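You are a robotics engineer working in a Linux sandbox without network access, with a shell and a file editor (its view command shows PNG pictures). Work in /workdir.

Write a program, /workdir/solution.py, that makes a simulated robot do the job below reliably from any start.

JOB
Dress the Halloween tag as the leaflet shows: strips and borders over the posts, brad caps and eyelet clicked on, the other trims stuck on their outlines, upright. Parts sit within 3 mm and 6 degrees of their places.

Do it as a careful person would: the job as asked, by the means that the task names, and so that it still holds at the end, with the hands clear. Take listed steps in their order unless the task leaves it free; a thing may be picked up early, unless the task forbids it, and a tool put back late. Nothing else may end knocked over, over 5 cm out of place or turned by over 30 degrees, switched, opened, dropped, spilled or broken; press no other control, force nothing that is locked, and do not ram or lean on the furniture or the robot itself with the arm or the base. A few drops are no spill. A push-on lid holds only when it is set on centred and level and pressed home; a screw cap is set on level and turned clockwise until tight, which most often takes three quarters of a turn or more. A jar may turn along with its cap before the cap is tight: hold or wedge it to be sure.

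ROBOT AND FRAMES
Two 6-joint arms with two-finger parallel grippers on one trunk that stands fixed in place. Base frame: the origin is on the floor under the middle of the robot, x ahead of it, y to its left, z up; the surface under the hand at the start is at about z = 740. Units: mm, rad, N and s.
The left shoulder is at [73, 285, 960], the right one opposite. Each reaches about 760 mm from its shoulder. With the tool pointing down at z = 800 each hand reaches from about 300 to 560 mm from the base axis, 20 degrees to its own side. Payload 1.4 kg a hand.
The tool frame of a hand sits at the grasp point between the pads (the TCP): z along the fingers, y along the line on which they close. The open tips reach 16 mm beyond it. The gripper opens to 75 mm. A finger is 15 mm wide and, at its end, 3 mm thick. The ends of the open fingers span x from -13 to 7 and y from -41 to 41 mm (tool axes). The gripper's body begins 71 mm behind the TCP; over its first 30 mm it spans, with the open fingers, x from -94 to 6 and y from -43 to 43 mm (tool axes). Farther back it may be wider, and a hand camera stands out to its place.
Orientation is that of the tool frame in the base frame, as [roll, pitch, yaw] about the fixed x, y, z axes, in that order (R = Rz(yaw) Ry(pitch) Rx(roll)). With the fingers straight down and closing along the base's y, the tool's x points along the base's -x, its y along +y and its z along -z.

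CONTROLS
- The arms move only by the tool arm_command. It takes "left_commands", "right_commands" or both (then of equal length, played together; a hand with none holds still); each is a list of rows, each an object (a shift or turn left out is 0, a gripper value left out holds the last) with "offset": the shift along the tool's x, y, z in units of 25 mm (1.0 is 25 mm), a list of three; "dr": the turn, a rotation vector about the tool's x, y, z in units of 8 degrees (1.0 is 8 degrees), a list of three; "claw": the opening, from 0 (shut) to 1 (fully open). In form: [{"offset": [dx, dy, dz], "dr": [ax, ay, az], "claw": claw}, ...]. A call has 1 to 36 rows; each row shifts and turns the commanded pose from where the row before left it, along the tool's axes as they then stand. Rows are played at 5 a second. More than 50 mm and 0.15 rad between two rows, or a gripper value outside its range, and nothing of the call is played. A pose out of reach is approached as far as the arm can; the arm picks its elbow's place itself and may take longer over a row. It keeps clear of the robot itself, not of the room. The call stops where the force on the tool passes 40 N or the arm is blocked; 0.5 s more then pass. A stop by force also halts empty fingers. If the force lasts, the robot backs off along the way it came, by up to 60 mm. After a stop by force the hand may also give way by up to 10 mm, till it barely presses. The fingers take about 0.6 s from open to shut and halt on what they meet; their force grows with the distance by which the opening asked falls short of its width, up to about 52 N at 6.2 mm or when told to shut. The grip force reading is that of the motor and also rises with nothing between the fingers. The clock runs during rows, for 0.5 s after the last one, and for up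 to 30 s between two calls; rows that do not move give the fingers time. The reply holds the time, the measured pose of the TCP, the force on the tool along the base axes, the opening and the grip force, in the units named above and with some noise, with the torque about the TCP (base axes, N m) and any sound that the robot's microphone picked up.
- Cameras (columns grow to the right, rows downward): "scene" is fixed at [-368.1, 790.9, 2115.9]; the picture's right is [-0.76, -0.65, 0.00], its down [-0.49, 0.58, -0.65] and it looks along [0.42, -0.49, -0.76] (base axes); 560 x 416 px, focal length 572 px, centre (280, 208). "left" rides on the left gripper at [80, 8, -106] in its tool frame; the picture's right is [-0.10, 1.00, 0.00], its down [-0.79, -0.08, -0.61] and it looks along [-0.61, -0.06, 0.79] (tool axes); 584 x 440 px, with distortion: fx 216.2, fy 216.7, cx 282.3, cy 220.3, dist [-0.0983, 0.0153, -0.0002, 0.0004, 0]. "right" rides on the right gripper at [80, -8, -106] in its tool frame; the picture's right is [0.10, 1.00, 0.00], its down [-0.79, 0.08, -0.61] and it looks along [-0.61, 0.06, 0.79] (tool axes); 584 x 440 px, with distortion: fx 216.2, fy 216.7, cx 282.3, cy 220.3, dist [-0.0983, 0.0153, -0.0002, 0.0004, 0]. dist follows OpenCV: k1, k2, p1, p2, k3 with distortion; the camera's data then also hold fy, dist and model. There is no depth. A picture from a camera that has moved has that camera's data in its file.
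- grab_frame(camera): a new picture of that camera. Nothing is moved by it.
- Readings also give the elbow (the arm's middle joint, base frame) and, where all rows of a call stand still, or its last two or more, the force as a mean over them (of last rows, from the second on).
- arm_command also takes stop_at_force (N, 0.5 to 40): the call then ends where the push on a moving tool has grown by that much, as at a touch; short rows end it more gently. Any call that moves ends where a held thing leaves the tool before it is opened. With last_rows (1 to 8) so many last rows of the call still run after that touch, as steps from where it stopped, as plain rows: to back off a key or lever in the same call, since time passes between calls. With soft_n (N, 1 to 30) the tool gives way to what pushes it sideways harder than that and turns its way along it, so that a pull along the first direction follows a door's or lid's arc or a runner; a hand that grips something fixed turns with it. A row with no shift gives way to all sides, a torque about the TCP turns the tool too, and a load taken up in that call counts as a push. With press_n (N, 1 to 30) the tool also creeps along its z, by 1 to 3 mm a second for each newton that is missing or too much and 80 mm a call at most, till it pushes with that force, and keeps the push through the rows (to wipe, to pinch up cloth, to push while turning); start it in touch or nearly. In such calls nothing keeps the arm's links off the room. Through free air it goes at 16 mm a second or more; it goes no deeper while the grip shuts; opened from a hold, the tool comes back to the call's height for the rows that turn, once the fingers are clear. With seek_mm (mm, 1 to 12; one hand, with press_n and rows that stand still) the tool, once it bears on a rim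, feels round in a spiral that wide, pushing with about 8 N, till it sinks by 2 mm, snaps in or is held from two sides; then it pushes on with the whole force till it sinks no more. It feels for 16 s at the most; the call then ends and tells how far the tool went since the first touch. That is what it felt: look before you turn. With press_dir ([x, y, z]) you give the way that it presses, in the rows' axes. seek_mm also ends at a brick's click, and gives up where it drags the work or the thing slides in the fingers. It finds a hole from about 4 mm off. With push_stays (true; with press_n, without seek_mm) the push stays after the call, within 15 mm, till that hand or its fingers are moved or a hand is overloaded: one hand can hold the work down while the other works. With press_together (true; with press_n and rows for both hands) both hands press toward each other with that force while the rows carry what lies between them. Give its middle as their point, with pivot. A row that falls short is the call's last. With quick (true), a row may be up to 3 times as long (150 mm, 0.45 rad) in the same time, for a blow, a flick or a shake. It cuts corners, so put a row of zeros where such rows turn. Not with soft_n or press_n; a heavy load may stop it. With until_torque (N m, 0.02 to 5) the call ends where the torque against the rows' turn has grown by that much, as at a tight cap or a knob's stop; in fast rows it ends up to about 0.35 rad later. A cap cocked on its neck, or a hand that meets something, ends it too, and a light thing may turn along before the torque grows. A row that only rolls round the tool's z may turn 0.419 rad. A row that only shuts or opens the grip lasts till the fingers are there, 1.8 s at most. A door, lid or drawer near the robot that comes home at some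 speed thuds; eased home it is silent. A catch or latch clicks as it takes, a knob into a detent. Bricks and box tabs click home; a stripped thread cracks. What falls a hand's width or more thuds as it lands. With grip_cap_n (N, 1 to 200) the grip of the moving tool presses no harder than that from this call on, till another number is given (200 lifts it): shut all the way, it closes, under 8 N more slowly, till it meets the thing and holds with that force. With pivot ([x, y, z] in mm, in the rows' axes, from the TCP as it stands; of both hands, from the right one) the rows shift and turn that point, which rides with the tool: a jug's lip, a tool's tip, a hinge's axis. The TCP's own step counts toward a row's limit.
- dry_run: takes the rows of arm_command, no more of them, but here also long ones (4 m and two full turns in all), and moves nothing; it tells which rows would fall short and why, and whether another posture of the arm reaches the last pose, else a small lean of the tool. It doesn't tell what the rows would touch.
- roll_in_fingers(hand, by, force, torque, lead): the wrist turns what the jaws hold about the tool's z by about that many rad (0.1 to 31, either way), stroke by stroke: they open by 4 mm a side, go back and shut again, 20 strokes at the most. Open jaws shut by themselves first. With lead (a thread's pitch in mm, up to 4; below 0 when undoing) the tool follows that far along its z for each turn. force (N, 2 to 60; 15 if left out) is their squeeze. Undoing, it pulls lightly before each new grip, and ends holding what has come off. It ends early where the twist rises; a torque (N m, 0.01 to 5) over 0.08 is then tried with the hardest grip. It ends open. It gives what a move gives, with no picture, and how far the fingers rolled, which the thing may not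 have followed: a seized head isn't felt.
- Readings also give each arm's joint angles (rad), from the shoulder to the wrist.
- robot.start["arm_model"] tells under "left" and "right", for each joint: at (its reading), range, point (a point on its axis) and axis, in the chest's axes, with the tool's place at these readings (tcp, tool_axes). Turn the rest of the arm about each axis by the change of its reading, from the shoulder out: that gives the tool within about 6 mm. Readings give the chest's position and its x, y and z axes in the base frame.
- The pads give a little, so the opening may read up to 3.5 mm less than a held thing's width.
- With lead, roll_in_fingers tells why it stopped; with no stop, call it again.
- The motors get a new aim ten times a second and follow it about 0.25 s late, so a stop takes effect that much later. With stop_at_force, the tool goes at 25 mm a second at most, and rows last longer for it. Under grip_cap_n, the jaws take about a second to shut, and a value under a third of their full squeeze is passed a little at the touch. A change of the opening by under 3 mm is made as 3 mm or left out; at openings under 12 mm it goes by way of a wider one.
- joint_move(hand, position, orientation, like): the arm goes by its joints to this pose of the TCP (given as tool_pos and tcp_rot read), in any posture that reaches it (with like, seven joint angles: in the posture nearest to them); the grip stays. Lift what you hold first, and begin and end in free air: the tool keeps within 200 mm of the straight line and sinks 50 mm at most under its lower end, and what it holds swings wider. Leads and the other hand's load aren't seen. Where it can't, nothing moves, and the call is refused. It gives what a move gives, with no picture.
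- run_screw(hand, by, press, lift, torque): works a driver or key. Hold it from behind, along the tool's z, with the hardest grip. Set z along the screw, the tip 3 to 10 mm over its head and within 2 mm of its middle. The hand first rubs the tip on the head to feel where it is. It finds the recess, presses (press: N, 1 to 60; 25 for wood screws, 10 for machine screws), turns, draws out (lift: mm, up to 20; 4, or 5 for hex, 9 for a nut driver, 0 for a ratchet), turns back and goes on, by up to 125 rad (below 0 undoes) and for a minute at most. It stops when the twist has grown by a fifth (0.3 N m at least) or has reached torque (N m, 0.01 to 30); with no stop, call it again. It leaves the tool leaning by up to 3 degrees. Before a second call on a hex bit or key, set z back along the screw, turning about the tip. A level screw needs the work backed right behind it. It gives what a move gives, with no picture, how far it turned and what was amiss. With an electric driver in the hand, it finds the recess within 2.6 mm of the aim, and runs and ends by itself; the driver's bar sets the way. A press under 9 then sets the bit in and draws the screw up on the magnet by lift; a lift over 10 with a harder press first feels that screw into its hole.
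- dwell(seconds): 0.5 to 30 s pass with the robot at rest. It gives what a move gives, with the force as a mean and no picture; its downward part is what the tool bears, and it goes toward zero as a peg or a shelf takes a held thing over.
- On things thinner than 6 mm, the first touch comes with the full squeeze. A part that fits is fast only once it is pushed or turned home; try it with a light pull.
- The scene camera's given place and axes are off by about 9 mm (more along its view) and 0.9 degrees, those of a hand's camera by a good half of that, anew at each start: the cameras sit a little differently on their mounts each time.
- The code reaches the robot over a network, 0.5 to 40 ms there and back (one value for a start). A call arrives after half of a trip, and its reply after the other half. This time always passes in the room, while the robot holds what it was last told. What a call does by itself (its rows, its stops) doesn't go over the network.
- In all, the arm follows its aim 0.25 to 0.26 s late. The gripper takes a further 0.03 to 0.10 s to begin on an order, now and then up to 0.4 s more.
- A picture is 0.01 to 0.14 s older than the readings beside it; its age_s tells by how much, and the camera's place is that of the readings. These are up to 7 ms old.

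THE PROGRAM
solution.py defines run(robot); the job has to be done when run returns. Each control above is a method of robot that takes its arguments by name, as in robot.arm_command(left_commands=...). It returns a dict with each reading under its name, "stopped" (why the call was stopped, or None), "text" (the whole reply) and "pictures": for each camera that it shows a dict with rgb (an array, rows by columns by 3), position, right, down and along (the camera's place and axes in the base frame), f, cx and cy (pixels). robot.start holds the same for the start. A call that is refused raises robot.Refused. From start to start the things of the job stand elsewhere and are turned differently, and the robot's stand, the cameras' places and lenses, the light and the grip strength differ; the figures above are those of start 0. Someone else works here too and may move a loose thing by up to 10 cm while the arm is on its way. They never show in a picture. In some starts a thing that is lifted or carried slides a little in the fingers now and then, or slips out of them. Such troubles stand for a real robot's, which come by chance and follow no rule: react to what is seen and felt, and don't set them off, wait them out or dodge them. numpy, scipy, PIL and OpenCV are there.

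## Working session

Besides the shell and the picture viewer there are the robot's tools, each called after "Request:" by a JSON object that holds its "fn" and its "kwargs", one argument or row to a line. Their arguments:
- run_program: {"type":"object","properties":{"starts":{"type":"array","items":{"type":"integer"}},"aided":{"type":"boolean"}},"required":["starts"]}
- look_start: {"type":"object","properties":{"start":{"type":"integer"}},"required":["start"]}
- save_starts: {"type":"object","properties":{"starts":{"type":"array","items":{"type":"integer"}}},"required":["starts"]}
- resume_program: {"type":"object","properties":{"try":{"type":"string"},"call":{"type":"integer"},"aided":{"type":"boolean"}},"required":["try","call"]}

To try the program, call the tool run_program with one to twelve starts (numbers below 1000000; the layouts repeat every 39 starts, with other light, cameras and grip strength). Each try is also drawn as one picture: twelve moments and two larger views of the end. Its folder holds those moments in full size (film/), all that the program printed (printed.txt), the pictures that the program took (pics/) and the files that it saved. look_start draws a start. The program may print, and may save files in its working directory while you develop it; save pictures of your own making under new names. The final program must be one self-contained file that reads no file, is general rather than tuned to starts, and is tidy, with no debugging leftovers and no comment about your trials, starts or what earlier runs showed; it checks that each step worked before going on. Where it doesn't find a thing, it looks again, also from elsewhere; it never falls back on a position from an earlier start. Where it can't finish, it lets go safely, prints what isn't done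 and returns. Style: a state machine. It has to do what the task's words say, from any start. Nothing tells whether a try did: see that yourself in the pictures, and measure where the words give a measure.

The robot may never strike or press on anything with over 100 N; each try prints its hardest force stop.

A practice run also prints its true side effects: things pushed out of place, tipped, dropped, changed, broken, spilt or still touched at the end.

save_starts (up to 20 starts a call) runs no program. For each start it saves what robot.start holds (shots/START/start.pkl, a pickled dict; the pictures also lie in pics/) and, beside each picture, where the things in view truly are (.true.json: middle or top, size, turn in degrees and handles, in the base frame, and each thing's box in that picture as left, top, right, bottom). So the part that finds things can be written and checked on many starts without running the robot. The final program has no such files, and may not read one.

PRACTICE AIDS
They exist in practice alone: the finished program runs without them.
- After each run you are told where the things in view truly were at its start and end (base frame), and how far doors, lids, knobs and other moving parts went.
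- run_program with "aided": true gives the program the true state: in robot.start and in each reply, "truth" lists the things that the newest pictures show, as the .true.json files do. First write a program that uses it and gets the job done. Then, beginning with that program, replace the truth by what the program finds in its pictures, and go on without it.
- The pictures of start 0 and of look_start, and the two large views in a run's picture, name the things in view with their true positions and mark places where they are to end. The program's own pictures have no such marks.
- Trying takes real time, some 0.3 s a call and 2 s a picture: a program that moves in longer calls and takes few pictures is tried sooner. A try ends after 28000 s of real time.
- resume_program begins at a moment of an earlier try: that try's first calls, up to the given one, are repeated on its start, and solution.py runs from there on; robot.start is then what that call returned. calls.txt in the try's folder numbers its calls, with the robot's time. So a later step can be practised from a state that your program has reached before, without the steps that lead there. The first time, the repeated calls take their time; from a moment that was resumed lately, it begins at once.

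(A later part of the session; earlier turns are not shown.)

```bash
cd /workdir && cat src/g_plan.py src/b_kit.py
```

```text
# ---------------------------------------------------------------- planning a move

class Fix(enum.Enum):
    POSTS = "over its posts"
    CLICK = "clicked on"
    GLUE = "stuck on"
    NONE = "set aside"


@dataclass(eq=False)
class Place:
    """Where a part is to go, and how it is fixed there."""
    kind: Kind
    pose: np.ndarray
    fix: Fix
    item: Item = None
    tries: int = 0


def leaflet():
    """The places in the order of the leaflet."""
    return [Place(STRIP, flat(-12, -50, 0), Fix.POSTS), Place(STRIP, flat(-12, 50, 0), Fix.POSTS),
            Place(BONES, flat(76, 0, 3), Fix.POSTS), Place(PUMPKINS, flat(-100, 0, 3), Fix.POSTS),
            *(Place(CAP, flat(*post, 6), Fix.CLICK) for post in POSTS),
            Place(CAT, flat(33, 0, 0), Fix.GLUE), Place(BAT, flat(48.7, -10, 5), Fix.GLUE),
            Place(POISON, flat(-20, 20.5, 0), Fix.GLUE), Place(VENOM, flat(-20, -20.5, 0), Fix.GLUE),
            *(Place(kind, flat(-59, y, 0), Fix.GLUE) for kind, y in zip(ROSETTES, (28, 0, -28))),
            Place(EYELET, flat(*EYELET_HOLE, 0), Fix.CLICK)]


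@dataclass(eq=False)
class Hold:
    pose: np.ndarray        # of the part, in the tool's frame
    width: float
    cost: float = 0.0


@dataclass
class Stance:
    cost: float
    tool: np.ndarray
    gap: float              # how far the fingers may open there


@dataclass
class Plan:
    cost: float
    arm: Arm
    hold: Hold
    pick: Stance
    place: Place


TILTS = (-33, -26, -17, -8, 0, 8, 16, 22, 28, 34, 39, 44, 48)       # degrees; beyond them the hand meets the ground
ROLLS = [(4, 0), *itertools.product((7, 10, 13, 16, 19), (-1.5, 0))]    # degrees, and mm that the fingertips stay higher
PAD = pairs(7, TIP, -7, TIP, -32, -13, 7, -13)                      # a finger's inner face, in the tool's x and z
PAD_EDGES = ConvexHull(PAD).equations
PAD_SPOTS = np.stack(np.meshgrid(np.arange(-10, 9, 0.5), np.arange(4, 18, 0.2)), -1).reshape(-1, 2)
PICK_GAPS = ((14, 3, 0.0), (14, 1, 0.3), (10, 1, 0.7), (6, 1, 1.8), (3, 0, 4.0))    # opening beyond the width, margin, cost
PUT_GAPS = ((11, 2, 0.0), (7, 2, 0.05), (7, 1, 0.2), (4, 1, 0.7), (3, 0, 1.5))
ENGAGED = 8.0           # a part whose holes are this low on the posts may be let go
HOVER = 22.0
LYING = {kind: 92 if kind is EYELET else 90 for kind in (CAP, EYELET, *ROSETTES)}     # degrees of lean


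def cheapest(options):
    return min(filter(None, options), key=lambda option: option.cost, default=None)


def tilt_cost(degrees):
    return ((degrees - 6) / 30) ** 2


def strain(q):
    """How awkward the arm stands."""
    near = np.maximum(0.25 - np.minimum(q - JOINT_LOW, JOINT_HIGH - q), 0).sum()
    straight = (max(0.0, 1.05 - q[2]) / 0.28) ** 2 + (max(0.0, ELBOW_STEADY - q[2]) / 0.11) ** 2
    return straight + 4 * near + 0.2 * abs(q[5]) + 0.3 * abs(q[4] - math.pi / 2)


def upward(tilt):
    """The vertical in the x and z of a tool that is tilted by so many degrees."""
    return -np.array([math.sin(tilt * DEG), math.cos(tilt * DEG)])


@functools.lru_cache(None)
def pad_spot(wall, tilt, *floors):
    """Where on the pads the middle of a part's wall lies best, and what the rest of the wall costs.

    The tool has this tilt against the part.  Each floor is a tilt against the ground and how far
    below the middle of the wall the fingers may then reach.
    """
    spots = PAD_SPOTS
    for against, depth in floors:
        spots = spots[(spots @ upward(against)) - (PAD @ upward(against)).min() <= depth]
    if not len(spots):
        return None, math.inf
    samples = spots[:, None] + np.linspace(-0.5, 0.5, 7)[:, None] * (wall[1] - wall[0]) * upward(tilt)
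    inside = -1.5 * np.log(np.exp((samples @ PAD_EDGES[:, :2].T + PAD_EDGES[:, 2]) / 1.5).sum(-1))
    cover = (1 - np.exp(-np.maximum(inside + 1, 0) / 2.5)).mean(1)
    x, z = spots[cover.argmax()]
    return np.array([x, 0, z]), 0.5 / max(cover.max() - 0.12, 1e-3)


def slants(place):
    """By how many degrees a part may lean when it is brought to this place."""
    if place.fix is Fix.NONE:
        return (0, 5, -5, 9, -9) + (15, -15, 22, -22) * (lean_of(place.pose) < 0.1) if place.kind.round else (0,)
    return (0, 3, -3, 6, -6) if place.fix is Fix.POSTS else (0, 7, 10, 12, 14, 16, 18) if place.kind is EYELET else (0,)


def standing(kind, lean):
    """How high the middle of its wall lies when a round part leans by so many degrees."""
    return float(((EZ * np.mean(kind.wall) - kind.corners) @ tipped(lean)[2]).max())


@functools.lru_cache(None)
def flat_holds(kind):
    """Holds of a flat part.  A rolled hand reaches farther, but its upper finger must go deep or it slips over the edge."""
    middle, holds = np.mean(kind.wall), []
    rolls = [(0, 0), (0, 1.7)] + [(side * roll, lift) for side in (1, -1) for roll, lift in ROLLS] * (kind.tips < 0)
    for (x, y, heading, width), flip, tilt, (roll, lift) in itertools.product(kind.grips, (-90, 90), TILTS, rolls):
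        spot, cost = pad_spot(kind.wall, tilt, (tilt, middle - kind.tips - lift))
        if cost < 5:
            turn = tool_turn((heading + flip) * DEG, tilt * DEG, roll * DEG)
            tool = frame((x, y, middle - width / 2 * abs(turn[2, 1])) - turn @ spot, turn)
            cost += 2 * tilt_cost(tilt) + abs(roll) * (0.35 + 0.1 * lift) + math.hypot(x, y) / 25
            holds.append(Hold(inv(tool), width, cost))
    return sorted(holds, key=lambda hold: hold.cost)


def end_holds(kind):
    """Holds of a lying part by its two ends, for where no finger fits beside it."""
    low, high = kind.corners[:, 2].min(), kind.corners[:, 2].max()
    turns = [spin(0, side * math.pi / 2) @ spin(2, tilt * DEG) for side in (1, -1) for tilt in (0, 5, 10)]
    return [Hold(frame(EZ * depth - turn @ EZ * (low + high) / 2, turn), high - low, depth - 3)
            for depth in (9.5, 11, 12.5) for turn in turns]


@functools.lru_cache(None)
def round_holds(kind, lean, goal_lean, final, leans):
    """Holds that take a round part from one lean to another; all angles in degrees."""
    middle, holds = np.mean(kind.wall), {}
    for tilt, sign, goal_sign, slant, lift in itertools.product(TILTS, (1, -1), (1, -1), leans, (0, 2.0, 3.0, 4.0)):
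        against = (tilt + sign * lean + 180) % 360 - 180
        put_tilt = (against - goal_sign * goal_lean - slant + 180) % 360 - 180
        if TILTS[0] - 1 <= put_tilt <= TILTS[-1] + 1:
            depth = middle - kind.tips if final else standing(kind, goal_sign * goal_lean + slant) - 1.5
            spot, cost = pad_spot(kind.wall, against, (tilt, standing(kind, lean) - 1.5 - lift), (put_tilt, depth))
            if cost < 5:
                turn = tool_turn(0, against * DEG)
                hold = Hold(inv(frame(EZ * middle - turn @ spot, turn)), 2 * kind.radius,
                            cost + tilt_cost(tilt) + tilt_cost(put_tilt))
                holds.setdefault((against, *spot), hold)
    return sorted([*holds.values(), *end_holds(kind) * (lean == goal_lean == LYING[EYELET])], key=lambda hold: hold.cost)


def resting(kind, x, y, lean=0, heading=0.0):
    """The place of a part that is set aside on the board."""
    turn = tipped(lean, heading)
    return Place(kind, frame((x, y, BOARD_Z + standing(kind, lean)) - turn @ EZ * np.mean(kind.wall), turn), Fix.NONE)


class Planner:
    """Chooses the hand, the hold and the poses that bring one part toward its place."""

    def __init__(self, arms, bench, item, margin=0.06):
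        self.arms, self.item, self.kind, self.margin, self.failed = arms, item, item.kind, margin, bench.failed[item.kind]
        self.poses = {arm: arm.pose for arm in arms}
        self.relief = Relief(bench.bodies(but=item))
        self.spins = np.array([flat(0, 0, 0, turn * DEG) for turn in range(0, 360, 15 if self.kind.round else 360)])
        self.here = Place(self.kind, item.pose, Fix.NONE)
        if self.kind.round:
            lean = round(lean_of(item.pose) / DEG) * is_propped(item.pose) or 90 * round(lean_of(item.pose) / DEG / 90)
            turn = tipped(LYING[self.kind] if lean == 90 else lean, math.atan2(item.pose[1, 2], item.pose[0, 2]) * (0 < lean < 180))
            self.here.pose = frame(item.middle - turn @ self.kind.middle, turn)
        self.pick, self.put, self.direct = map(functools.lru_cache(None), (self.pick, self.put, self.direct))

    def stance(self, arm, tools, costs, width, gaps, room, rise=0.0):
        """The best of these tool poses that is in reach and clear, if need be by rising.

        It is better for being like the pose that the hand has, and worse for being like one that has failed.
        """
        def like(other):
            apart = np.linalg.norm(tools[:, :3, 3] - other[:3, 3], axis=1)
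            return np.exp(((tools[:, :3, :3] * other[:3, :3]).sum((1, 2)) - 3) / 0.12 - (apart / 90) ** 2)

        options, best = [], None
        costs = costs + 0.6 * (1 - like(self.poses[arm])) + 2.5 * sum(map(like, self.failed))
        for k in np.flatnonzero((tools[:, 2, 2] < -0.6) & (abs(tools[:, 2, 1]) < 0.45)):
            q = arm.joints_for(tools[k], self.margin)
            if q is not None:
                options.append((costs[k] + strain(q) + self.kind.round * abs(tools[k, 2, 1]) * 8, tools[k]))
        for cost, tool in sorted(options, key=first):
            if best and cost > best.cost:
                break
            lack = max(0.0, room - self.relief.room(tool, width, 0))
            if lack <= rise and arm.joints_for(shifted(tool, EZ * HOVER), self.margin / 2) is not None:
                for extra, margin, price in gaps:
                    needed = max(lack, room - self.relief.room(tool, min(width + extra, FULL_GAP), margin))
                    if needed <= rise:
                        best = cheapest([best, Stance(cost + price + 0.2 * needed, shifted(tool, EZ * needed), width + extra)])
                    if needed <= lack:
                        break
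        return best

    def pick(self, arm, hold, place, askew=False):
        """Where the tool must stand to take the part."""
        turns = [about(self.kind.middle, EX * roll * DEG) for roll in ((0, 7, -7, 12, -12) if askew else (0,))]
        tools = np.concatenate([place.pose @ self.spins @ turn @ inv(hold.pose) for turn in turns])
        return self.stance(arm, tools, 0.0, hold.width, PICK_GAPS, 0.8 if self.kind.tips > 0 else 0.0)

    def put(self, arm, hold, place, lenient=False):
        """Where the tool must stand for the part to be at its place; once it is held, less room will do."""
        kind, back, room = self.kind, inv(hold.pose), -0.3 if lenient else 0.6
        closing = unit(back[:3, 1] * (1, 1, 0))
        axis = closing if kind.round else np.cross(closing, EZ)
        upright = place.pose @ self.spins @ flat(0, 0, 0, math.atan2(closing[0], closing[1]) * kind.round)
        poses = np.concatenate([upright @ about(kind.anchors.mean(0), axis * slant * DEG) for slant in slants(place)])
        if place.fix is Fix.NONE:
            poses[:, 2, 3] = 0.3 + carry(place.pose, kind.corners)[:, 2].min() - (poses[:, 2, :3] @ kind.corners.T).min(1)
        rise = 3.0 if place.fix is Fix.NONE else 2.0 * lenient
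        if place.fix is Fix.POSTS:
            poses[:, 2, 3] += 1.5
            rise, room = ENGAGED - 1.5 - place.pose[2, 3], room - 0.3
        return self.stance(arm, poses @ back, np.abs(slants(place)).repeat(len(upright)) / 5, hold.width, PUT_GAPS, room, rise)

    def direct(self, start, place):
        """The best single move from one place to another, or None."""
        kind, best = self.kind, None
        leans = (round(lean_of(end.pose) / DEG) for end in (start, place))
        askew = kind.round and start is self.here and place.fix is Fix.NONE and lean_of(start.pose) < 45 * DEG
        holds = round_holds(kind, *leans, place.fix is not Fix.NONE, slants(place)) if kind.round else flat_holds(kind)
        for hold, arm in itertools.product(holds, self.arms):
            if best and hold.cost > best.cost - 1.0:
                break
            pick = self.pick(arm, hold, start, askew)
            put = pick and self.put(arm, hold, place)
            if put:
                best = cheapest([best, Plan(hold.cost + pick.cost + put.cost + 0.3 * arm.parked, arm, hold, pick, place)])
        return best

    def spots(self):
        """Free spots on the board, the handiest first."""
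        grid = np.stack(np.meshgrid(np.arange(-150, 130, 10), np.arange(-290, 300, 10)), -1).reshape(-1, 2)
        around = np.concatenate([ring(radius, 2 * radius) for radius in range(2, 31, 4)])
        free, spots = grid[(self.relief.height(grid[:, None] + around) == BOARD_Z).all(1)], []
        for spot in sorted(free, key=lambda spot: norm(spot) + 0.5 * norm(spot - self.item.middle[:2])):
            if all(norm(spot - other) > 55 for other in spots):
                spots.append(spot)
        return spots[:8]

    def rests(self):
        """Places where the part may be set aside, in groups, each with where it would have to go next."""
        kind = self.kind
        if not kind.round:
            stands = [Place(kind, flat(x, y, STAND_Z), Fix.NONE) for owner, x, y in STANDS if kind in (owner, PUMPKINS if owner is BONES else None)]
            for group in (stands, *([resting(kind, *spot, 0, yaw * DEG) for yaw in (0, 45, -45, 90, -90)] for spot in self.spots)):
                yield [(rest, None) for rest in group if norm(rest.pose[:3, 3] - self.item.pose[:3, 3]) > 8
                       and self.relief.over(carry(rest.pose, kind.filling * 1.1), 3) > -0.5]
            return
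        if kind is not EYELET and lean_of(self.item.pose) < 125 * DEG:
            yield from ([(resting(kind, *spot), None)] for spot in self.spots)
        for spot in self.spots:
            upright = None if kind is EYELET else resting(kind, *spot)
            yield [(resting(kind, *spot, LYING[kind], heading * DEG), upright) for heading in range(0, 360, 30)]

    def by_rest(self, reach, place):
        """The best move to a rest from which the part can go on; reach gives the move to a rest."""
        def onward(*stops):
            stops = list(filter(None, stops))
            plans = (self.direct(a, b) for a, b in zip(stops, stops[1:]))
            return sum(plan.cost if plan else math.inf for plan in plans)

        found = []
        for group in self.rests():
            ahead = [(onward(rest, then, place), rest) for rest, then in group if then is None or reach(rest)]
            plans = [(cost, reach(rest)) for cost, rest in ahead if cost < math.inf]
            found += filter(None, [cheapest(replace(plan, cost=plan.cost + cost) for cost, plan in plans if plan)])
            if len(found) == 4:
                break
        return cheapest(found)

    def plan(self, place):
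        """The next move; where the direct one is awkward, a way over a rest is weighed against it."""
        plan = self.direct(self.here, place)
        if plan and (plan.cost < 10.5 or self.kind.round):
            return plan
        plan = cheapest([plan, self.by_rest(lambda rest: self.direct(self.here, rest), place)])
        if plan is None and lean_of(self.here.pose) > 125 * DEG and norm(self.item.middle[:2] - self.spots[0]) > 50:
            return self.direct(self.here, resting(self.kind, *self.spots[0], 180))      # first to where there is room to turn it over
        return plan

    def again(self, old, place):
        """The next move after a closer look; the rest that was chosen stays, if it is still free and needed."""
        rest = old.place
        if rest is not place and self.relief.over(carry(rest.pose, self.kind.filling), 5) > -1:
            plan = self.direct(self.here, rest)
            if plan and not (self.kind.round and self.direct(self.here, place)):
                return plan
        return self.plan(place)

    def aside(self, arm, hold, place):
        """Where a part that is in the hand can be set aside."""
        def reach(rest):
            put = self.put(arm, hold, rest)
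            return put and Plan(put.cost, arm, hold, None, rest)

        return self.by_rest(reach, place)


def viewpoint(arms, relief, point, turn):
    """A hand and a pose from which its camera looks at a point, if it can from a side turned by so much."""
    options = []
    for arm, yaw, tilt, distance in itertools.product(arms, range(-90, 91, 30), (-10, 5, 20, 35), (200, 240)):
        away = point - carry(arm.base(), (60, -300 * arm.sign, 0))
        rotation, mount = tool_turn(math.atan2(away[1], away[0]) + yaw * DEG, tilt * DEG), arm.mount()
        tool = frame(point - rotation @ (mount[:3, 2] * distance + mount[:3, 3]), rotation)
        tool = raised(tool, np.r_[BODY_SKIN, FINGERTIP], relief.highest + 18)
        q = arm.joints_for(tool, 0.1)
        if q is not None and relief.room(tool, FULL_GAP, 5) > 8:
            cost = strain(q) + abs(yaw - turn) / 40 + tilt / 20 + distance / 50 + 0.5 * arm.parked
            options.append((cost, arm, tool))
    return min(options, key=first, default=(0, None, None))[1:]


# ---------------------------------------------------------------- the kit

TABLE_Z, BOARD_Z, STAND_Z = -13.0, -5.0, 3.0        # heights in the tag's frame
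BOARD, TABLE_FRONT = box(-180, 150, -330, 330), -228.0

# Tints: the change of log colour (r, g, b) from outside a patch to inside it.
LIGHT, DARK = np.array([1, 1, 1]) / 3, np.array([-1, -1, -1]) / 3
GOLD, ORANGE, RED = np.array([0, 0.6, -0.6]), np.array([0.7, -0.3, -0.4]), np.array([1.0, 0, 0])
PURPLE, GREEN = np.array([0, -0.8, 0.8]), np.array([-1.0, 1.0, 0])
CREAM, GREY = np.array([0, 0.5, 0.5]), np.array([-0.5, -0.9, 1.4])
# Hues: log r/g and log g/b, less those of the board.
GOLD_HUE, ORANGE_HUE, PURPLE_HUE, GREEN_HUE = HUES = (0.04, 0.8), (0.35, 0.38), (0.1, -0.75), (-0.47, 0.42)
NO_PROBES = np.zeros((0, 14))


def probe_rows(points, along, outward, tint, width=0.0, room=99.0):
    """Probes: place, direction along and out of the edge, tint, width (lines only), free room beside it."""
    return np.c_[points, along, outward, np.tile(np.r_[tint, width, room], (len(points), 1))]


def edge(outline, z, tint, pitch=2.0, **kind):
    """Probes round a closed outline at height z."""
    outline = np.asarray(outline, np.float32)
    if cv2.contourArea(outline, oriented=True) < 0:
        outline = outline[::-1]
    outline = at_height(np.r_[outline, outline[:1]], z)
    sides = np.diff(outline, axis=0)
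    run = np.r_[0, np.cumsum(np.linalg.norm(sides, axis=1))]
    count = max(6, round(run[-1] / pitch))
    marks = (np.arange(count) + 0.5) / count * run[-1]
    points = np.stack([np.interp(marks, run, outline[:, k]) for k in range(3)], 1)
    along = unit(sides)[np.searchsorted(run, marks) - 1]
    return probe_rows(points, along, np.cross(along, EZ), tint, **kind)


def dots(centres, size, room):
    points = at_height(centres, 0)
    return np.concatenate([probe_rows(points, np.tile(a, (len(points), 1)), np.tile(b, (len(points), 1)),
                                      LIGHT, size, room) for a, b in ((EX, EY), (EY, EX))])


class Shape:
    """What a thing looks like.

    marks, beneath: edges on its top and on its underside; rim: the top edge of a wall that reaches
    down to the foot; solids: convex bodies that are known by their outline.
    """

    def __init__(self, marks=(), rim=(), beneath=(), solids=(), contrast=0.15, facing_up=True, foot=0.0):
        self.marks, self.rim, self.beneath = (np.concatenate([NO_PROBES, *rows]) for rows in (marks, rim, beneath))
        self.solids, self.contrast, self.facing_up, self.foot = solids, contrast, facing_up, foot


@dataclass(eq=False)
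class Kind:
    """A sort of part.  Its own frame lies at the middle of its underside, x toward the tag's top."""
    name: str
    shape: Shape
    outline: np.ndarray
    height: float
    grips: list = field(default_factory=list)       # x, y, heading of the closing line (degrees), width
    hue: tuple = None                               # its strongest colour
    bodies: list = None                             # the room that it takes, as convex bodies
    wall: tuple = None                              # the heights between which the pads can hold it
    tips: float = 2.0                               # how far the fingertips stay above its underside
    squeeze: float = 15.0                           # N
    anchors: np.ndarray = None                      # the points that must meet their place: holes, stem or corners

    def __post_init__(self):
        self.bodies = self.bodies or [Solid(prism(self.outline, 0, self.height))]
        self.corners = np.concatenate([body.corners for body in self.bodies])
        self.radius = float(np.linalg.norm(self.outline, axis=1).max())
        self.round = not self.grips
        self.middle = EZ * self.height / 2
        self.wall = self.wall or (0, self.height)
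        if self.anchors is None:
            self.anchors = np.zeros((1, 3)) if self.round else at_height(ring(self.radius * 0.7, 4), 0)

    def filling(self):
        """Points all through the part."""
        axes = [np.arange(low, high, 2.0) for low, high in zip(self.corners.min(0), self.corners.max(0))]
        grid = np.stack(np.meshgrid(*axes), -1).reshape(-1, 3)
        return np.concatenate([self.corners, *(grid[body.depth(grid) < 0.01] for body in self.bodies)])


TAG_OUTLINE = mirrored(120, 36, 96, 60, -120, 60)
POSTS, POST_HEIGHT, EYELET_HOLE = pairs(76, 50, 76, -50, -100, 50, -100, -50), 11.5, (104, 0)
STARS = np.array([(11 * i, 11 * j + 5.5 * (i % 2)) for i in range(-10, 11) for j in range(-5, 6 - i % 2)])
STARS = STARS[STARS[:, 0] + abs(STARS[:, 1]) < 150]
PLAQUE = mirrored(14.1, 0, 11.9, 17.5, 0, 15.0, -11.9, 17.5, -14.1, 0)
BOTTLE = mirrored(17.4, 6, 15.7, 10.2, 11.5, 11.8, -3.5, 11.8, -7.6, 10.2, -9.3, 6, -9.8, 3, -15.5, 3, -16.2, 5,
                  -17.6, 5)[:, ::-1]
TAG_LINES = [box(7, 59, -37.1, 37.1), PLAQUE + (-20, 20.5), BOTTLE + (-20, -20.5),
             *(ring(11.1, 32, (-59, y)) for y in (28, 0, -28))]
TAG = Shape([*(edge(line, 0, LIGHT, 4, width=1.0, room=12) for line in TAG_LINES), dots(STARS, 3.0, 4.5)],
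            [edge(TAG_OUTLINE, 0, DARK, 6)], contrast=0.07, foot=BOARD_Z)
TAG_BODY = Shape([edge(TAG_OUTLINE, 0, DARK, 6)], contrast=0.12)


def holes(*centres):
    return [edge(ring(2.85, 16, centre), 3, DARK, 1.5, room=4) for centre in centres]


def strip_kind():
    outline = box(-102, 102, -7, 7)
    ends = edge(outline, 3, ORANGE, 1.5)
    shape = Shape(holes((88, 0), (-88, 0)), [edge(outline, 3, ORANGE, 4), ends[abs(ends[:, 0]) > 101]], contrast=0.1)
    return Kind("strip", shape, outline, 3, [(x, 0, 90, 14) for x in (0, -25, 25)], ORANGE_HUE, tips=-0.7,
                anchors=np.array([88 * EX, -88 * EX]))


def bone_kind():
    bone = union(pairs(-4.3, 7.6, 0.1, 8.8, 4.3, -7.6, -0.1, -8.8),
                 *(ring(2.9, 24, np.multiply(centre, side)) for centre in ((-0.5, 8.7), (-3.7, 7.8)) for side in (1, -1)))
    outline = union(box(-7.5, 7.5, -60, 60), *(ring(5, 24, (x, y * 8.9)) for x in (-5, 5) for y in range(-4, 5)))
    shape = Shape([*(edge(bone + (0, y), 3, LIGHT, room=4) for y in (27, 0, -27)), *holes((0, 50), (0, -50))],
                  [edge(outline, 3, -RED, 2.5)])
    grips = [(0, y, 0, 20) for y in (0, 18, -18, 27, -27)] + [(0, y, 0, 15) for y in (51, -51)]
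    return Kind("bone border", shape, outline, 3, grips, PURPLE_HUE, tips=-1.0, anchors=np.array([50 * EY, -50 * EY]))


def pumpkin_kind():
    wide = mirrored(4.2, 0, 3.6, 5.8, 0.3, 9.3, -4, 10.6, -8, 9.7, -11.2, 6.6, -12.3, 0)
    tall = mirrored(7.4, 0, 7.1, 4, 4, 7, -2, 8.4, -7, 7.6, -11, 4.7, -12.3, 0)
    outline = np.r_[pairs(15.3, -29, 13.7, 15, 10.5, 36), mirrored(6.6, 38, 6.6, 60, -9.2, 60, -9.2, 40, -14.3, 40)]
    rim = edge(outline, 3, -RED, 2.5)
    bodies = np.concatenate([edge(body + (0, y), 3, RED, room=5)
                             for body, y in ((wide, 28.6), (tall, 9.5), (wide, -9.4), (tall, -28.7))])
    clear = (abs(bodies[:, 7]) < 0.8) | (abs(bodies[:, 1]) > 35)
    eyes = [edge(ring(1, 12) * (2.6, 1.5) + (-0.1, y), 3, -RED, room=3) for y in (12.5, 6.4, -25.6, -31.6)]
    shape = Shape([bodies[clear], *eyes, *holes((0, 50), (0, -50))], [rim[abs(rim[:, 1]) > 41]])
    grips = [(0, y, 0, 29) for y in (9, -29)] + [(-1.3, y, 0, 16) for y in (51, -51)]
    return Kind("pumpkin border", shape, outline, 3, grips, ORANGE_HUE, tips=-1.0, anchors=np.array([50 * EY, -50 * EY]))


def cat_kind():
    cat = pairs(7.8, -13.2, 5.2, -16.3, 5.3, -20, 7.8, -23.3, 0, -23.8, -3.4, -22, -7, -25, -12, -26.2, -17.7, -25.3,
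                -18, -27.3, -21.1, -27.3, -21.1, -11.2, -17.7, -11.2, -17.4, -12.7, -12, -11.8, -7, -13, -3.5, -15.4, 0, -12.8)
    moon = pairs(21, 22.3, 21, 26.5, 18, 30.6, 13, 32.2, 8, 30.7, 5, 26.5, 4.7, 23, 5.8, 20, 8.3, 17.4, 7.8, 22, 10, 25.3,
                 14, 26.7, 18, 25.6)
    outline = box(-27, 27, -38, 38)
    shape = Shape([edge(cat, 5, DARK, 1.5), edge(moon, 5, LIGHT, 3, room=4), edge(box(-24.6, 24.6, -35.4, 35.4), 5, -ORANGE, 4)],
                  [edge(outline, 5, ORANGE, 4)], contrast=0.1)
    return Kind("cat picture", shape, outline, 5, [(0, y, 0, 54) for y in (0, 14, -14, 26, -26)], ORANGE_HUE, tips=1.5)


def bat_kind():
    outline = mirrored(6, 2.7, 3.3, 3, 3.3, 6, 5.5, 9, -0.5, 17.5, -1, 12.7, -4.5, 10.2, -3.3, 7.3, -5.7, 4.2, -6.1, 0)
    shape = Shape(rim=[edge(outline, 7, DARK, 1.2)], contrast=0.25, foot=2.5)
    return Kind("bat", shape, outline, 7, [(0, 0, 0, 12), (0, 0, 90, 35)])


def label_kind(name, face, tint, grips, hue=None):
    outline = face * (np.ptp(face, axis=0) + 1.8) / np.ptp(face, axis=0)
    return Kind(name, Shape([edge(face, 7, tint, 1.5)], contrast=0.25), outline, 7, grips, hue)


def rosette_kind(name, tint, hue):
    shape = Shape([edge(ring(4.55), 12, CREAM, 1.2, room=6)], solids=[Solid(lathe((11.6, 3), (11.6, 10.5)), tint)])
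    return Kind(name, shape, ring(11.6), 13, hue=hue, wall=(3, 11), tips=3.5,
                bodies=[Solid(lathe((8.5, 0), (11.6, 3), (11.6, 10.5), (4.5, 13)))])


def cap_kind():
    body = Solid(lathe((7.8, 0), (7.8, 7.5), (6.3, 10.1), (3.5, 11.5), (0.1, 12)), GOLD)
    shape = Shape(beneath=[edge(ring(2.9), 0, DARK, 1.2, room=4)], solids=[body])
    return Kind("brad cap", shape, ring(8), 12, hue=GOLD_HUE, bodies=[body], wall=(0, 9), tips=2.5, squeeze=30)


def eyelet_kind():
    solids = [Solid(lathe((8.8, 0), (8.8, 8)), GOLD), Solid(lathe((3.3, -4.5), (4.3, -3.3), (4.3, 0)), GOLD),
              Solid(lathe((2.6, 8.5), (9.3, 25)), GREY)]
    bodies = [*solids[:2], Solid(lathe((2.6, 8.5), (8.4, 25)))]
    return Kind("eyelet", Shape(solids=solids), ring(9), 8, hue=GOLD_HUE, bodies=bodies, tips=0.8, squeeze=25,
                anchors=np.array([-4.5 * EZ]))


STRIP, BONES, PUMPKINS, CAT, BAT = strip_kind(), bone_kind(), pumpkin_kind(), cat_kind(), bat_kind()
POISON = label_kind("poison label", PLAQUE, LIGHT, [(0, 0, 0, 30), (0, 0, 90, 36)])
VENOM = label_kind("venom label", BOTTLE, np.array([0, 1.0, 0]), [(0, 4, 0, 25), (0, 0, 90, 37)], GREEN_HUE)
ROSETTES = [rosette_kind("orange rosette", ORANGE, ORANGE_HUE), rosette_kind("purple rosette", PURPLE, PURPLE_HUE),
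            rosette_kind("green rosette", GREEN, GREEN_HUE)]
CAP, EYELET = cap_kind(), eyelet_kind()
TWO_FACED = (STRIP, BONES, POISON)      # these look much the same when turned half round

# The hand, in the tool's frame, with y counted from a finger's inner face.
TIP, TIP_HALF_WIDTH = 14.8, 7.0
FINGER_EDGE = np.array([(6.5, 22.9, -50.0), (6.6, 15.6, -32.5), (6.4, 7.5, -13.0), (6.4, 5.1, 0.3), (6.5, 2.6, 14.0),
                        (5.3, 0.4, 14.9), (-4.4, 0.0, 14.1), (-17.1, 0.1, 0.4), (-30.1, 1.0, -14.2), (-43.4, 1.9, -28.8)])
FINGER_CUTS = np.array([(TIP, -7, 7, 0, 3), (8, -12, 7, 0, 4), (0, -18, 7, 0, 5.3), (-13, -32, 7, 0.5, 8),
                        (-32, -60, 7, 1, 16), (-43, -92, 8, 2, 21), (-66, -92, 11, 3, 24)])     # z, x range, y range
FINGER_SOLIDS = [[Solid(np.concatenate([at_height(box(*cut[1:]) * (1, side), cut[0]) for cut in cuts]))
                  for cuts in (FINGER_CUTS[:4], FINGER_CUTS[3:])] for side in (1, -1)]
HAND_BODY = Solid(prism(box(-94, 11, -45, 45), -190, -64))
CAMERA_BODY = Solid(prism(box(66, 102, -24, 24), -138, -97))


def finger_rings(*levels):
    return [[np.interp(-z, -FINGER_CUTS[:, 0], column) for column in FINGER_CUTS.T] for z in levels]


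HAND_HULL = np.concatenate([CAMERA_BODY.corners, *(at_height(box(x0, x1, -20 - y, 20 + y), z) for z in range(15, -140, -8)
                                                   for _, x0, x1, _, y in finger_rings(z))])


def finger_shape(gap):
    """The outlines that the two fingers show to their own camera."""
    groups = []
    for side in (1, -1):
        corners = (FINGER_EDGE + EY * gap / 2) * (1, side, 1)
        for a, b in zip(corners, corners[1:]):
            count = 2 + int(norm(b - a) / 3.5)
            points = a + (b - a) * (np.arange(count)[:, None] + 0.5) / count
            along = np.tile(unit(b - a), (count, 1))
            groups.append(probe_rows(points, along, -side * unit(np.cross(along, points - (80, 0, -106))), DARK))
    return Shape(groups, contrast=0.25, facing_up=False)


def hand_blockers(tool, gap):
    return [(HAND_BODY, tool)] + [(solid, tool @ frame(EY * side * gap / 2))
                                  for side, solids in zip((1, -1), FINGER_SOLIDS) for solid in solids]
```

```bash
cd /workdir && cat src/f_bench.py
```

```text
# ---------------------------------------------------------------- what lies where

STANDS = [(STRIP, 0, 105), (STRIP, 0, -105), (PUMPKINS, 100, 230), (BONES, 35, 230), (CAT, -40, 230), (BAT, -124, 230),
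          (POISON, 95, -190), (VENOM, 95, -270)]
SIGHT, FAR_SIGHT = 240.0, 330.0     # how far a round part cannot be missed, and can still be told
PALE_FIXTURES = [corners for corners in FIXTURES if corners[:, 2].max() == STAND_Z] + [LEAFLET, FLOOR]


def tipped(degrees, heading=0.0):
    """The turn that leans a part's axis so far toward this heading."""
    return rot(EZ * heading) @ rot(EY * degrees * DEG)


def lean_of(pose):
    return math.acos(np.clip(pose[2, 2], -1, 1))


# How a round part may rest: its lean in degrees, the headings to try, whether it is propped on something,
# and the handicap of that guess.
RESTS = [(CAP, 0, 1, False, 0), (CAP, 180, 1, False, 0), (CAP, 90, 12, False, 0.08),
         (EYELET, 92, 24, False, 0), (EYELET, 120, 12, True, 0.12), (EYELET, 65, 12, True, 0.15),
         (EYELET, 0, 1, False, 0.2), (EYELET, 180, 1, False, 0.2),
         *((kind, *rest) for kind in ROSETTES
           for rest in ((0, 1, False, 0), (25, 8, True, 0.06), (180, 1, False, 0.12), (90, 8, False, 0.12)))]


def sighted(eye, point, height):
    """Where the line of sight through a point has this height."""
    return eye + (point - eye) * (eye[2] - height) / (eye[2] - point[2])


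def levels_along(ground, eye, point, above):
    """The levels on which a thing may lie whose middle, so far above them, is on this line of sight."""
    def near(level):
        return set(np.round(ground.height(sighted(eye, point, level + above)[:2] + ring(3, 4))).tolist())

    met = {level for level in set.union(*map(near, (TABLE_Z, BOARD_Z, STAND_Z))) if level < 15}
    return [level for level in met if level in near(level)] or sorted(met)[:1]


def settled(ground, eye, kind, pose):
    """A propped part, slid along the line of sight to where it just touches the ground."""
    steps = np.arange(-12.0, 12.5)
    shifts = steps[:, None] * unit(pose[:3, 3] - eye)
    gaps = ground.over(carry(pose, kind.filling) + shifts[:, None])
    return shifted(pose, shifts[np.argmin(abs(gaps) + 0.15 * abs(steps))])


def is_propped(pose):
    return 4 < (lean_of(pose) / DEG) % 90 < 86


def level_spread(pose, mm, degrees, yaw=0.0):
    """Covariance of a pose in its own axes, from its scatter along and about level axes with this yaw."""
    own = np.kron(np.eye(2), pose[:3, :3].T @ rot(EZ * yaw))
    return own @ spread(mm, degrees) @ own.T


def resting_doubt(pose, sideways, propped, yaw=15.0):
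    """Covariance of a thing that lies level or else is propped on something."""
    height, lean = (3.0, 20.0) if propped else (0.3, 0.5)
    return level_spread(pose, (sideways, sideways, height), (lean, lean, yaw))


@dataclass(eq=False)
class Item:
    """One part of the kit, where it was last seen."""
    kind: Kind
    pose: np.ndarray
    distance: float = math.inf                      # from how far
    placed: bool = False

    @property
    def middle(self):
        return carry(self.pose, self.kind.middle)

    def corners(self):
        return [carry(self.pose, body.corners) for body in self.kind.bodies]

    def off_sight(self, eye, point):
        """How far it lies beside the line of sight through a point."""
        return norm(np.cross(self.middle - eye, unit(point - eye)))


class Bench:
    """The parts that have been found, kept up to date from each picture."""

    def __init__(self):
        self.items = []
        self.failed = collections.defaultdict(list)     # for each kind, the poses of the tool that did not work

    def loose(self, kind):
        return [item for item in self.items if item.kind is kind and not item.placed]

    def bodies(self, but=None):
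        return FIXTURES + [corners for item in self.items if item is not but for corners in item.corners()]

    def blockers(self, but=None, flat_too=True):
        return [(body, item.pose) for item in self.items if item is not but and (flat_too or item.kind.round)
                for body in item.kind.bodies]

    def used_up(self, kind):
        return sum(item.placed for item in self.items if item.kind is kind) == (len(POSTS) if kind is CAP else 1)

    def ground(self, but=None):
        """The heights of what may bear a loose part."""
        flats = [corners for item in self.items if item is not but and not item.kind.round for corners in item.corners()]
        return Relief([corners for corners in FIXTURES if corners[:, 2].max() < POST_HEIGHT] + flats)

    def identify(self, view, ground, hue, point):
        """The round part that best explains a patch of this hue, or None."""
        eye, guesses, results = view.pose[:3, 3], [], []
        pale = PALE_FIXTURES + [corners for item in self.items if not item.kind.round for corners in item.corners()]
        for level in levels_along(ground, eye, point, 7):
            portrait = Portrait(view, sighted(eye, point, level + 7), hue, pale)
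            for kind, lean, count, propped, handicap in RESTS:
                if kind.hue == hue and portrait.share_seen > 0.85 and not self.used_up(kind):
                    turns = [tipped(lean, 2 * math.pi * k / count) for k in range(count)]
                    share, middle, turn = max(((*portrait.match(kind, turn), turn) for turn in turns), key=first)
                    middle = sighted(eye, middle, level + ((kind.middle - kind.corners) @ turn[2]).max())
                    guesses.append((share - handicap, kind, frame(middle - turn @ kind.middle, turn), propped))
        for merit, kind, guess, propped in guesses:
            if merit > max(0.4, max(map(first, guesses)) - 0.15):
                fit = view.fit(kind.shape, guess, resting_doubt(guess, 2.0, propped), view.reach(guess, 2.0))
                if fit.score > 0.3 and merit + 0.5 * fit.score > 0.85:
                    pose = settled(ground, eye, kind, fit.pose) if propped else fit.pose
                    results.append((merit + 0.5 * fit.score, Item(kind, pose, norm(pose[:3, 3] - eye))))
        return max(results, key=first)[1] if results else None

    def notice(self, view):
        """Take in the round parts that a picture shows anew or from nearer, and forget those that are gone."""
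        eye, ground = view.pose[:3, 3], self.ground()
        known = {hue: [corners for item in self.items if item.kind.hue == hue and (item.placed or not item.kind.round)
                       for corners in item.corners()] + [LEAFLET, FLOOR] + POST_BODIES * (hue == GOLD_HUE) for hue in HUES}
        view.heed([])
        patches = view.patches(known)
        for item in [item for item in self.items if item.kind.round and not item.placed]:
            distance = norm(item.middle - eye)
            if distance < min(SIGHT, 1.2 * item.distance) and self.in_view(view, item):
                if not any(hue == item.kind.hue and item.off_sight(eye, point) < 12 for hue, point in patches):
                    self.items.remove(item)
        for hue, point in patches:
            same = [item for item in self.items if item.kind.round and item.kind.hue == hue and item.off_sight(eye, point) < 12]
            old = min(same, key=lambda item: item.off_sight(eye, point), default=None)
            if old is None and norm(point - eye) < FAR_SIGHT or old and norm(old.middle - eye) < 0.85 * old.distance:
                view.heed(self.blockers(but=old, flat_too=False))
                new = self.identify(view, ground, hue, point)
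                if new:
                    self.enter(new, old)

    def enter(self, new, old=None):
        """Note a sighting; it stands for any loose part that was thought to be in that spot."""
        twins = [item for item in self.items if item.kind.round and norm(item.middle - new.middle) < 11]
        old = old or next(iter(twins), None)
        if old is None:
            self.items.append(new)
        elif not old.placed:
            old.kind, old.pose, old.distance = new.kind, new.pose, new.distance
            self.items = [item for item in self.items if item is old or item.placed or item not in twins]

    def in_view(self, view, item):
        view.heed(self.blockers(but=item))
        return view.sees(item.middle + at_height(ring(8, 6), 3), 2.0).all()

    def fit(self, view, item, cov, slack):
        """Fit a part that is within the slack of where it is thought to be; a small one's size tells nothing of its distance."""
        view.heed(self.blockers(but=item))
        fit = view.best_fit(item.kind.shape, item.pose, cov, view.reach(item.pose, slack))
        if item.kind.radius < 25:
            sight, turn = unit(carry(fit.pose, item.kind.middle) - view.pose[:3, 3]), item.pose[:3, :3]
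            weight = turn @ np.linalg.solve(cov[:3, :3], sight @ turn)
            fit.pose = shifted(fit.pose, sight * (weight @ (item.pose - fit.pose)[:3, 3]) / (weight @ sight))
        return fit

    def seek(self, view, item, centre):
        """The pose of a flat part that lies anyhow around this point, or None."""
        kind, eye, ground, results = item.kind, view.pose[:3, 3], self.ground(but=item), []
        view.heed(self.blockers(but=item))
        step = min(3.0 / kind.radius, 0.15)
        count = int(math.pi / step / (2 if kind in TWO_FACED else 1))
        guesses = [(item.pose, is_propped(item.pose))]
        for found in view.scan(kind.shape, centre, 115, -1.0, yaw_of(item.pose) + np.arange(-count, count + 1) * step):
            for level, propped in ((STAND_Z, False), (0, False), (BOARD_Z, False), (TABLE_Z, False), (-1, True)):
                top = sighted(eye, found[:3, 3] + EZ * kind.height, level + kind.height)
                guesses.append((flat(*top[:2], level, yaw_of(found)), propped))
        for guess, propped in guesses:
            if abs(ground.over(carry(guess, kind.filling * 0.9))) < (12 if propped else 1.6):
                fit = view.fit(kind.shape, guess, resting_doubt(guess, 3.0, propped, 4.0), view.reach(guess, 3.0))
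                if fit.sure:
                    pose = settled(ground, eye, kind, fit.pose) if propped else fit.pose
                    results.append((fit.count * fit.score * (0.8 if propped else 1.0), pose))
        return max(results, key=first)[1] if results else None

    def confirm(self, view, item):
        """Find a part anew in a picture that was aimed at it; tell whether it is there."""
        item.distance = math.inf
        self.notice(view)
        if not item.kind.round:
            pose = self.seek(view, item, item.pose[:3, 3])
            item.pose = item.pose if pose is None else pose
            return pose is not None
        return item in self.items and item.distance < math.inf
```

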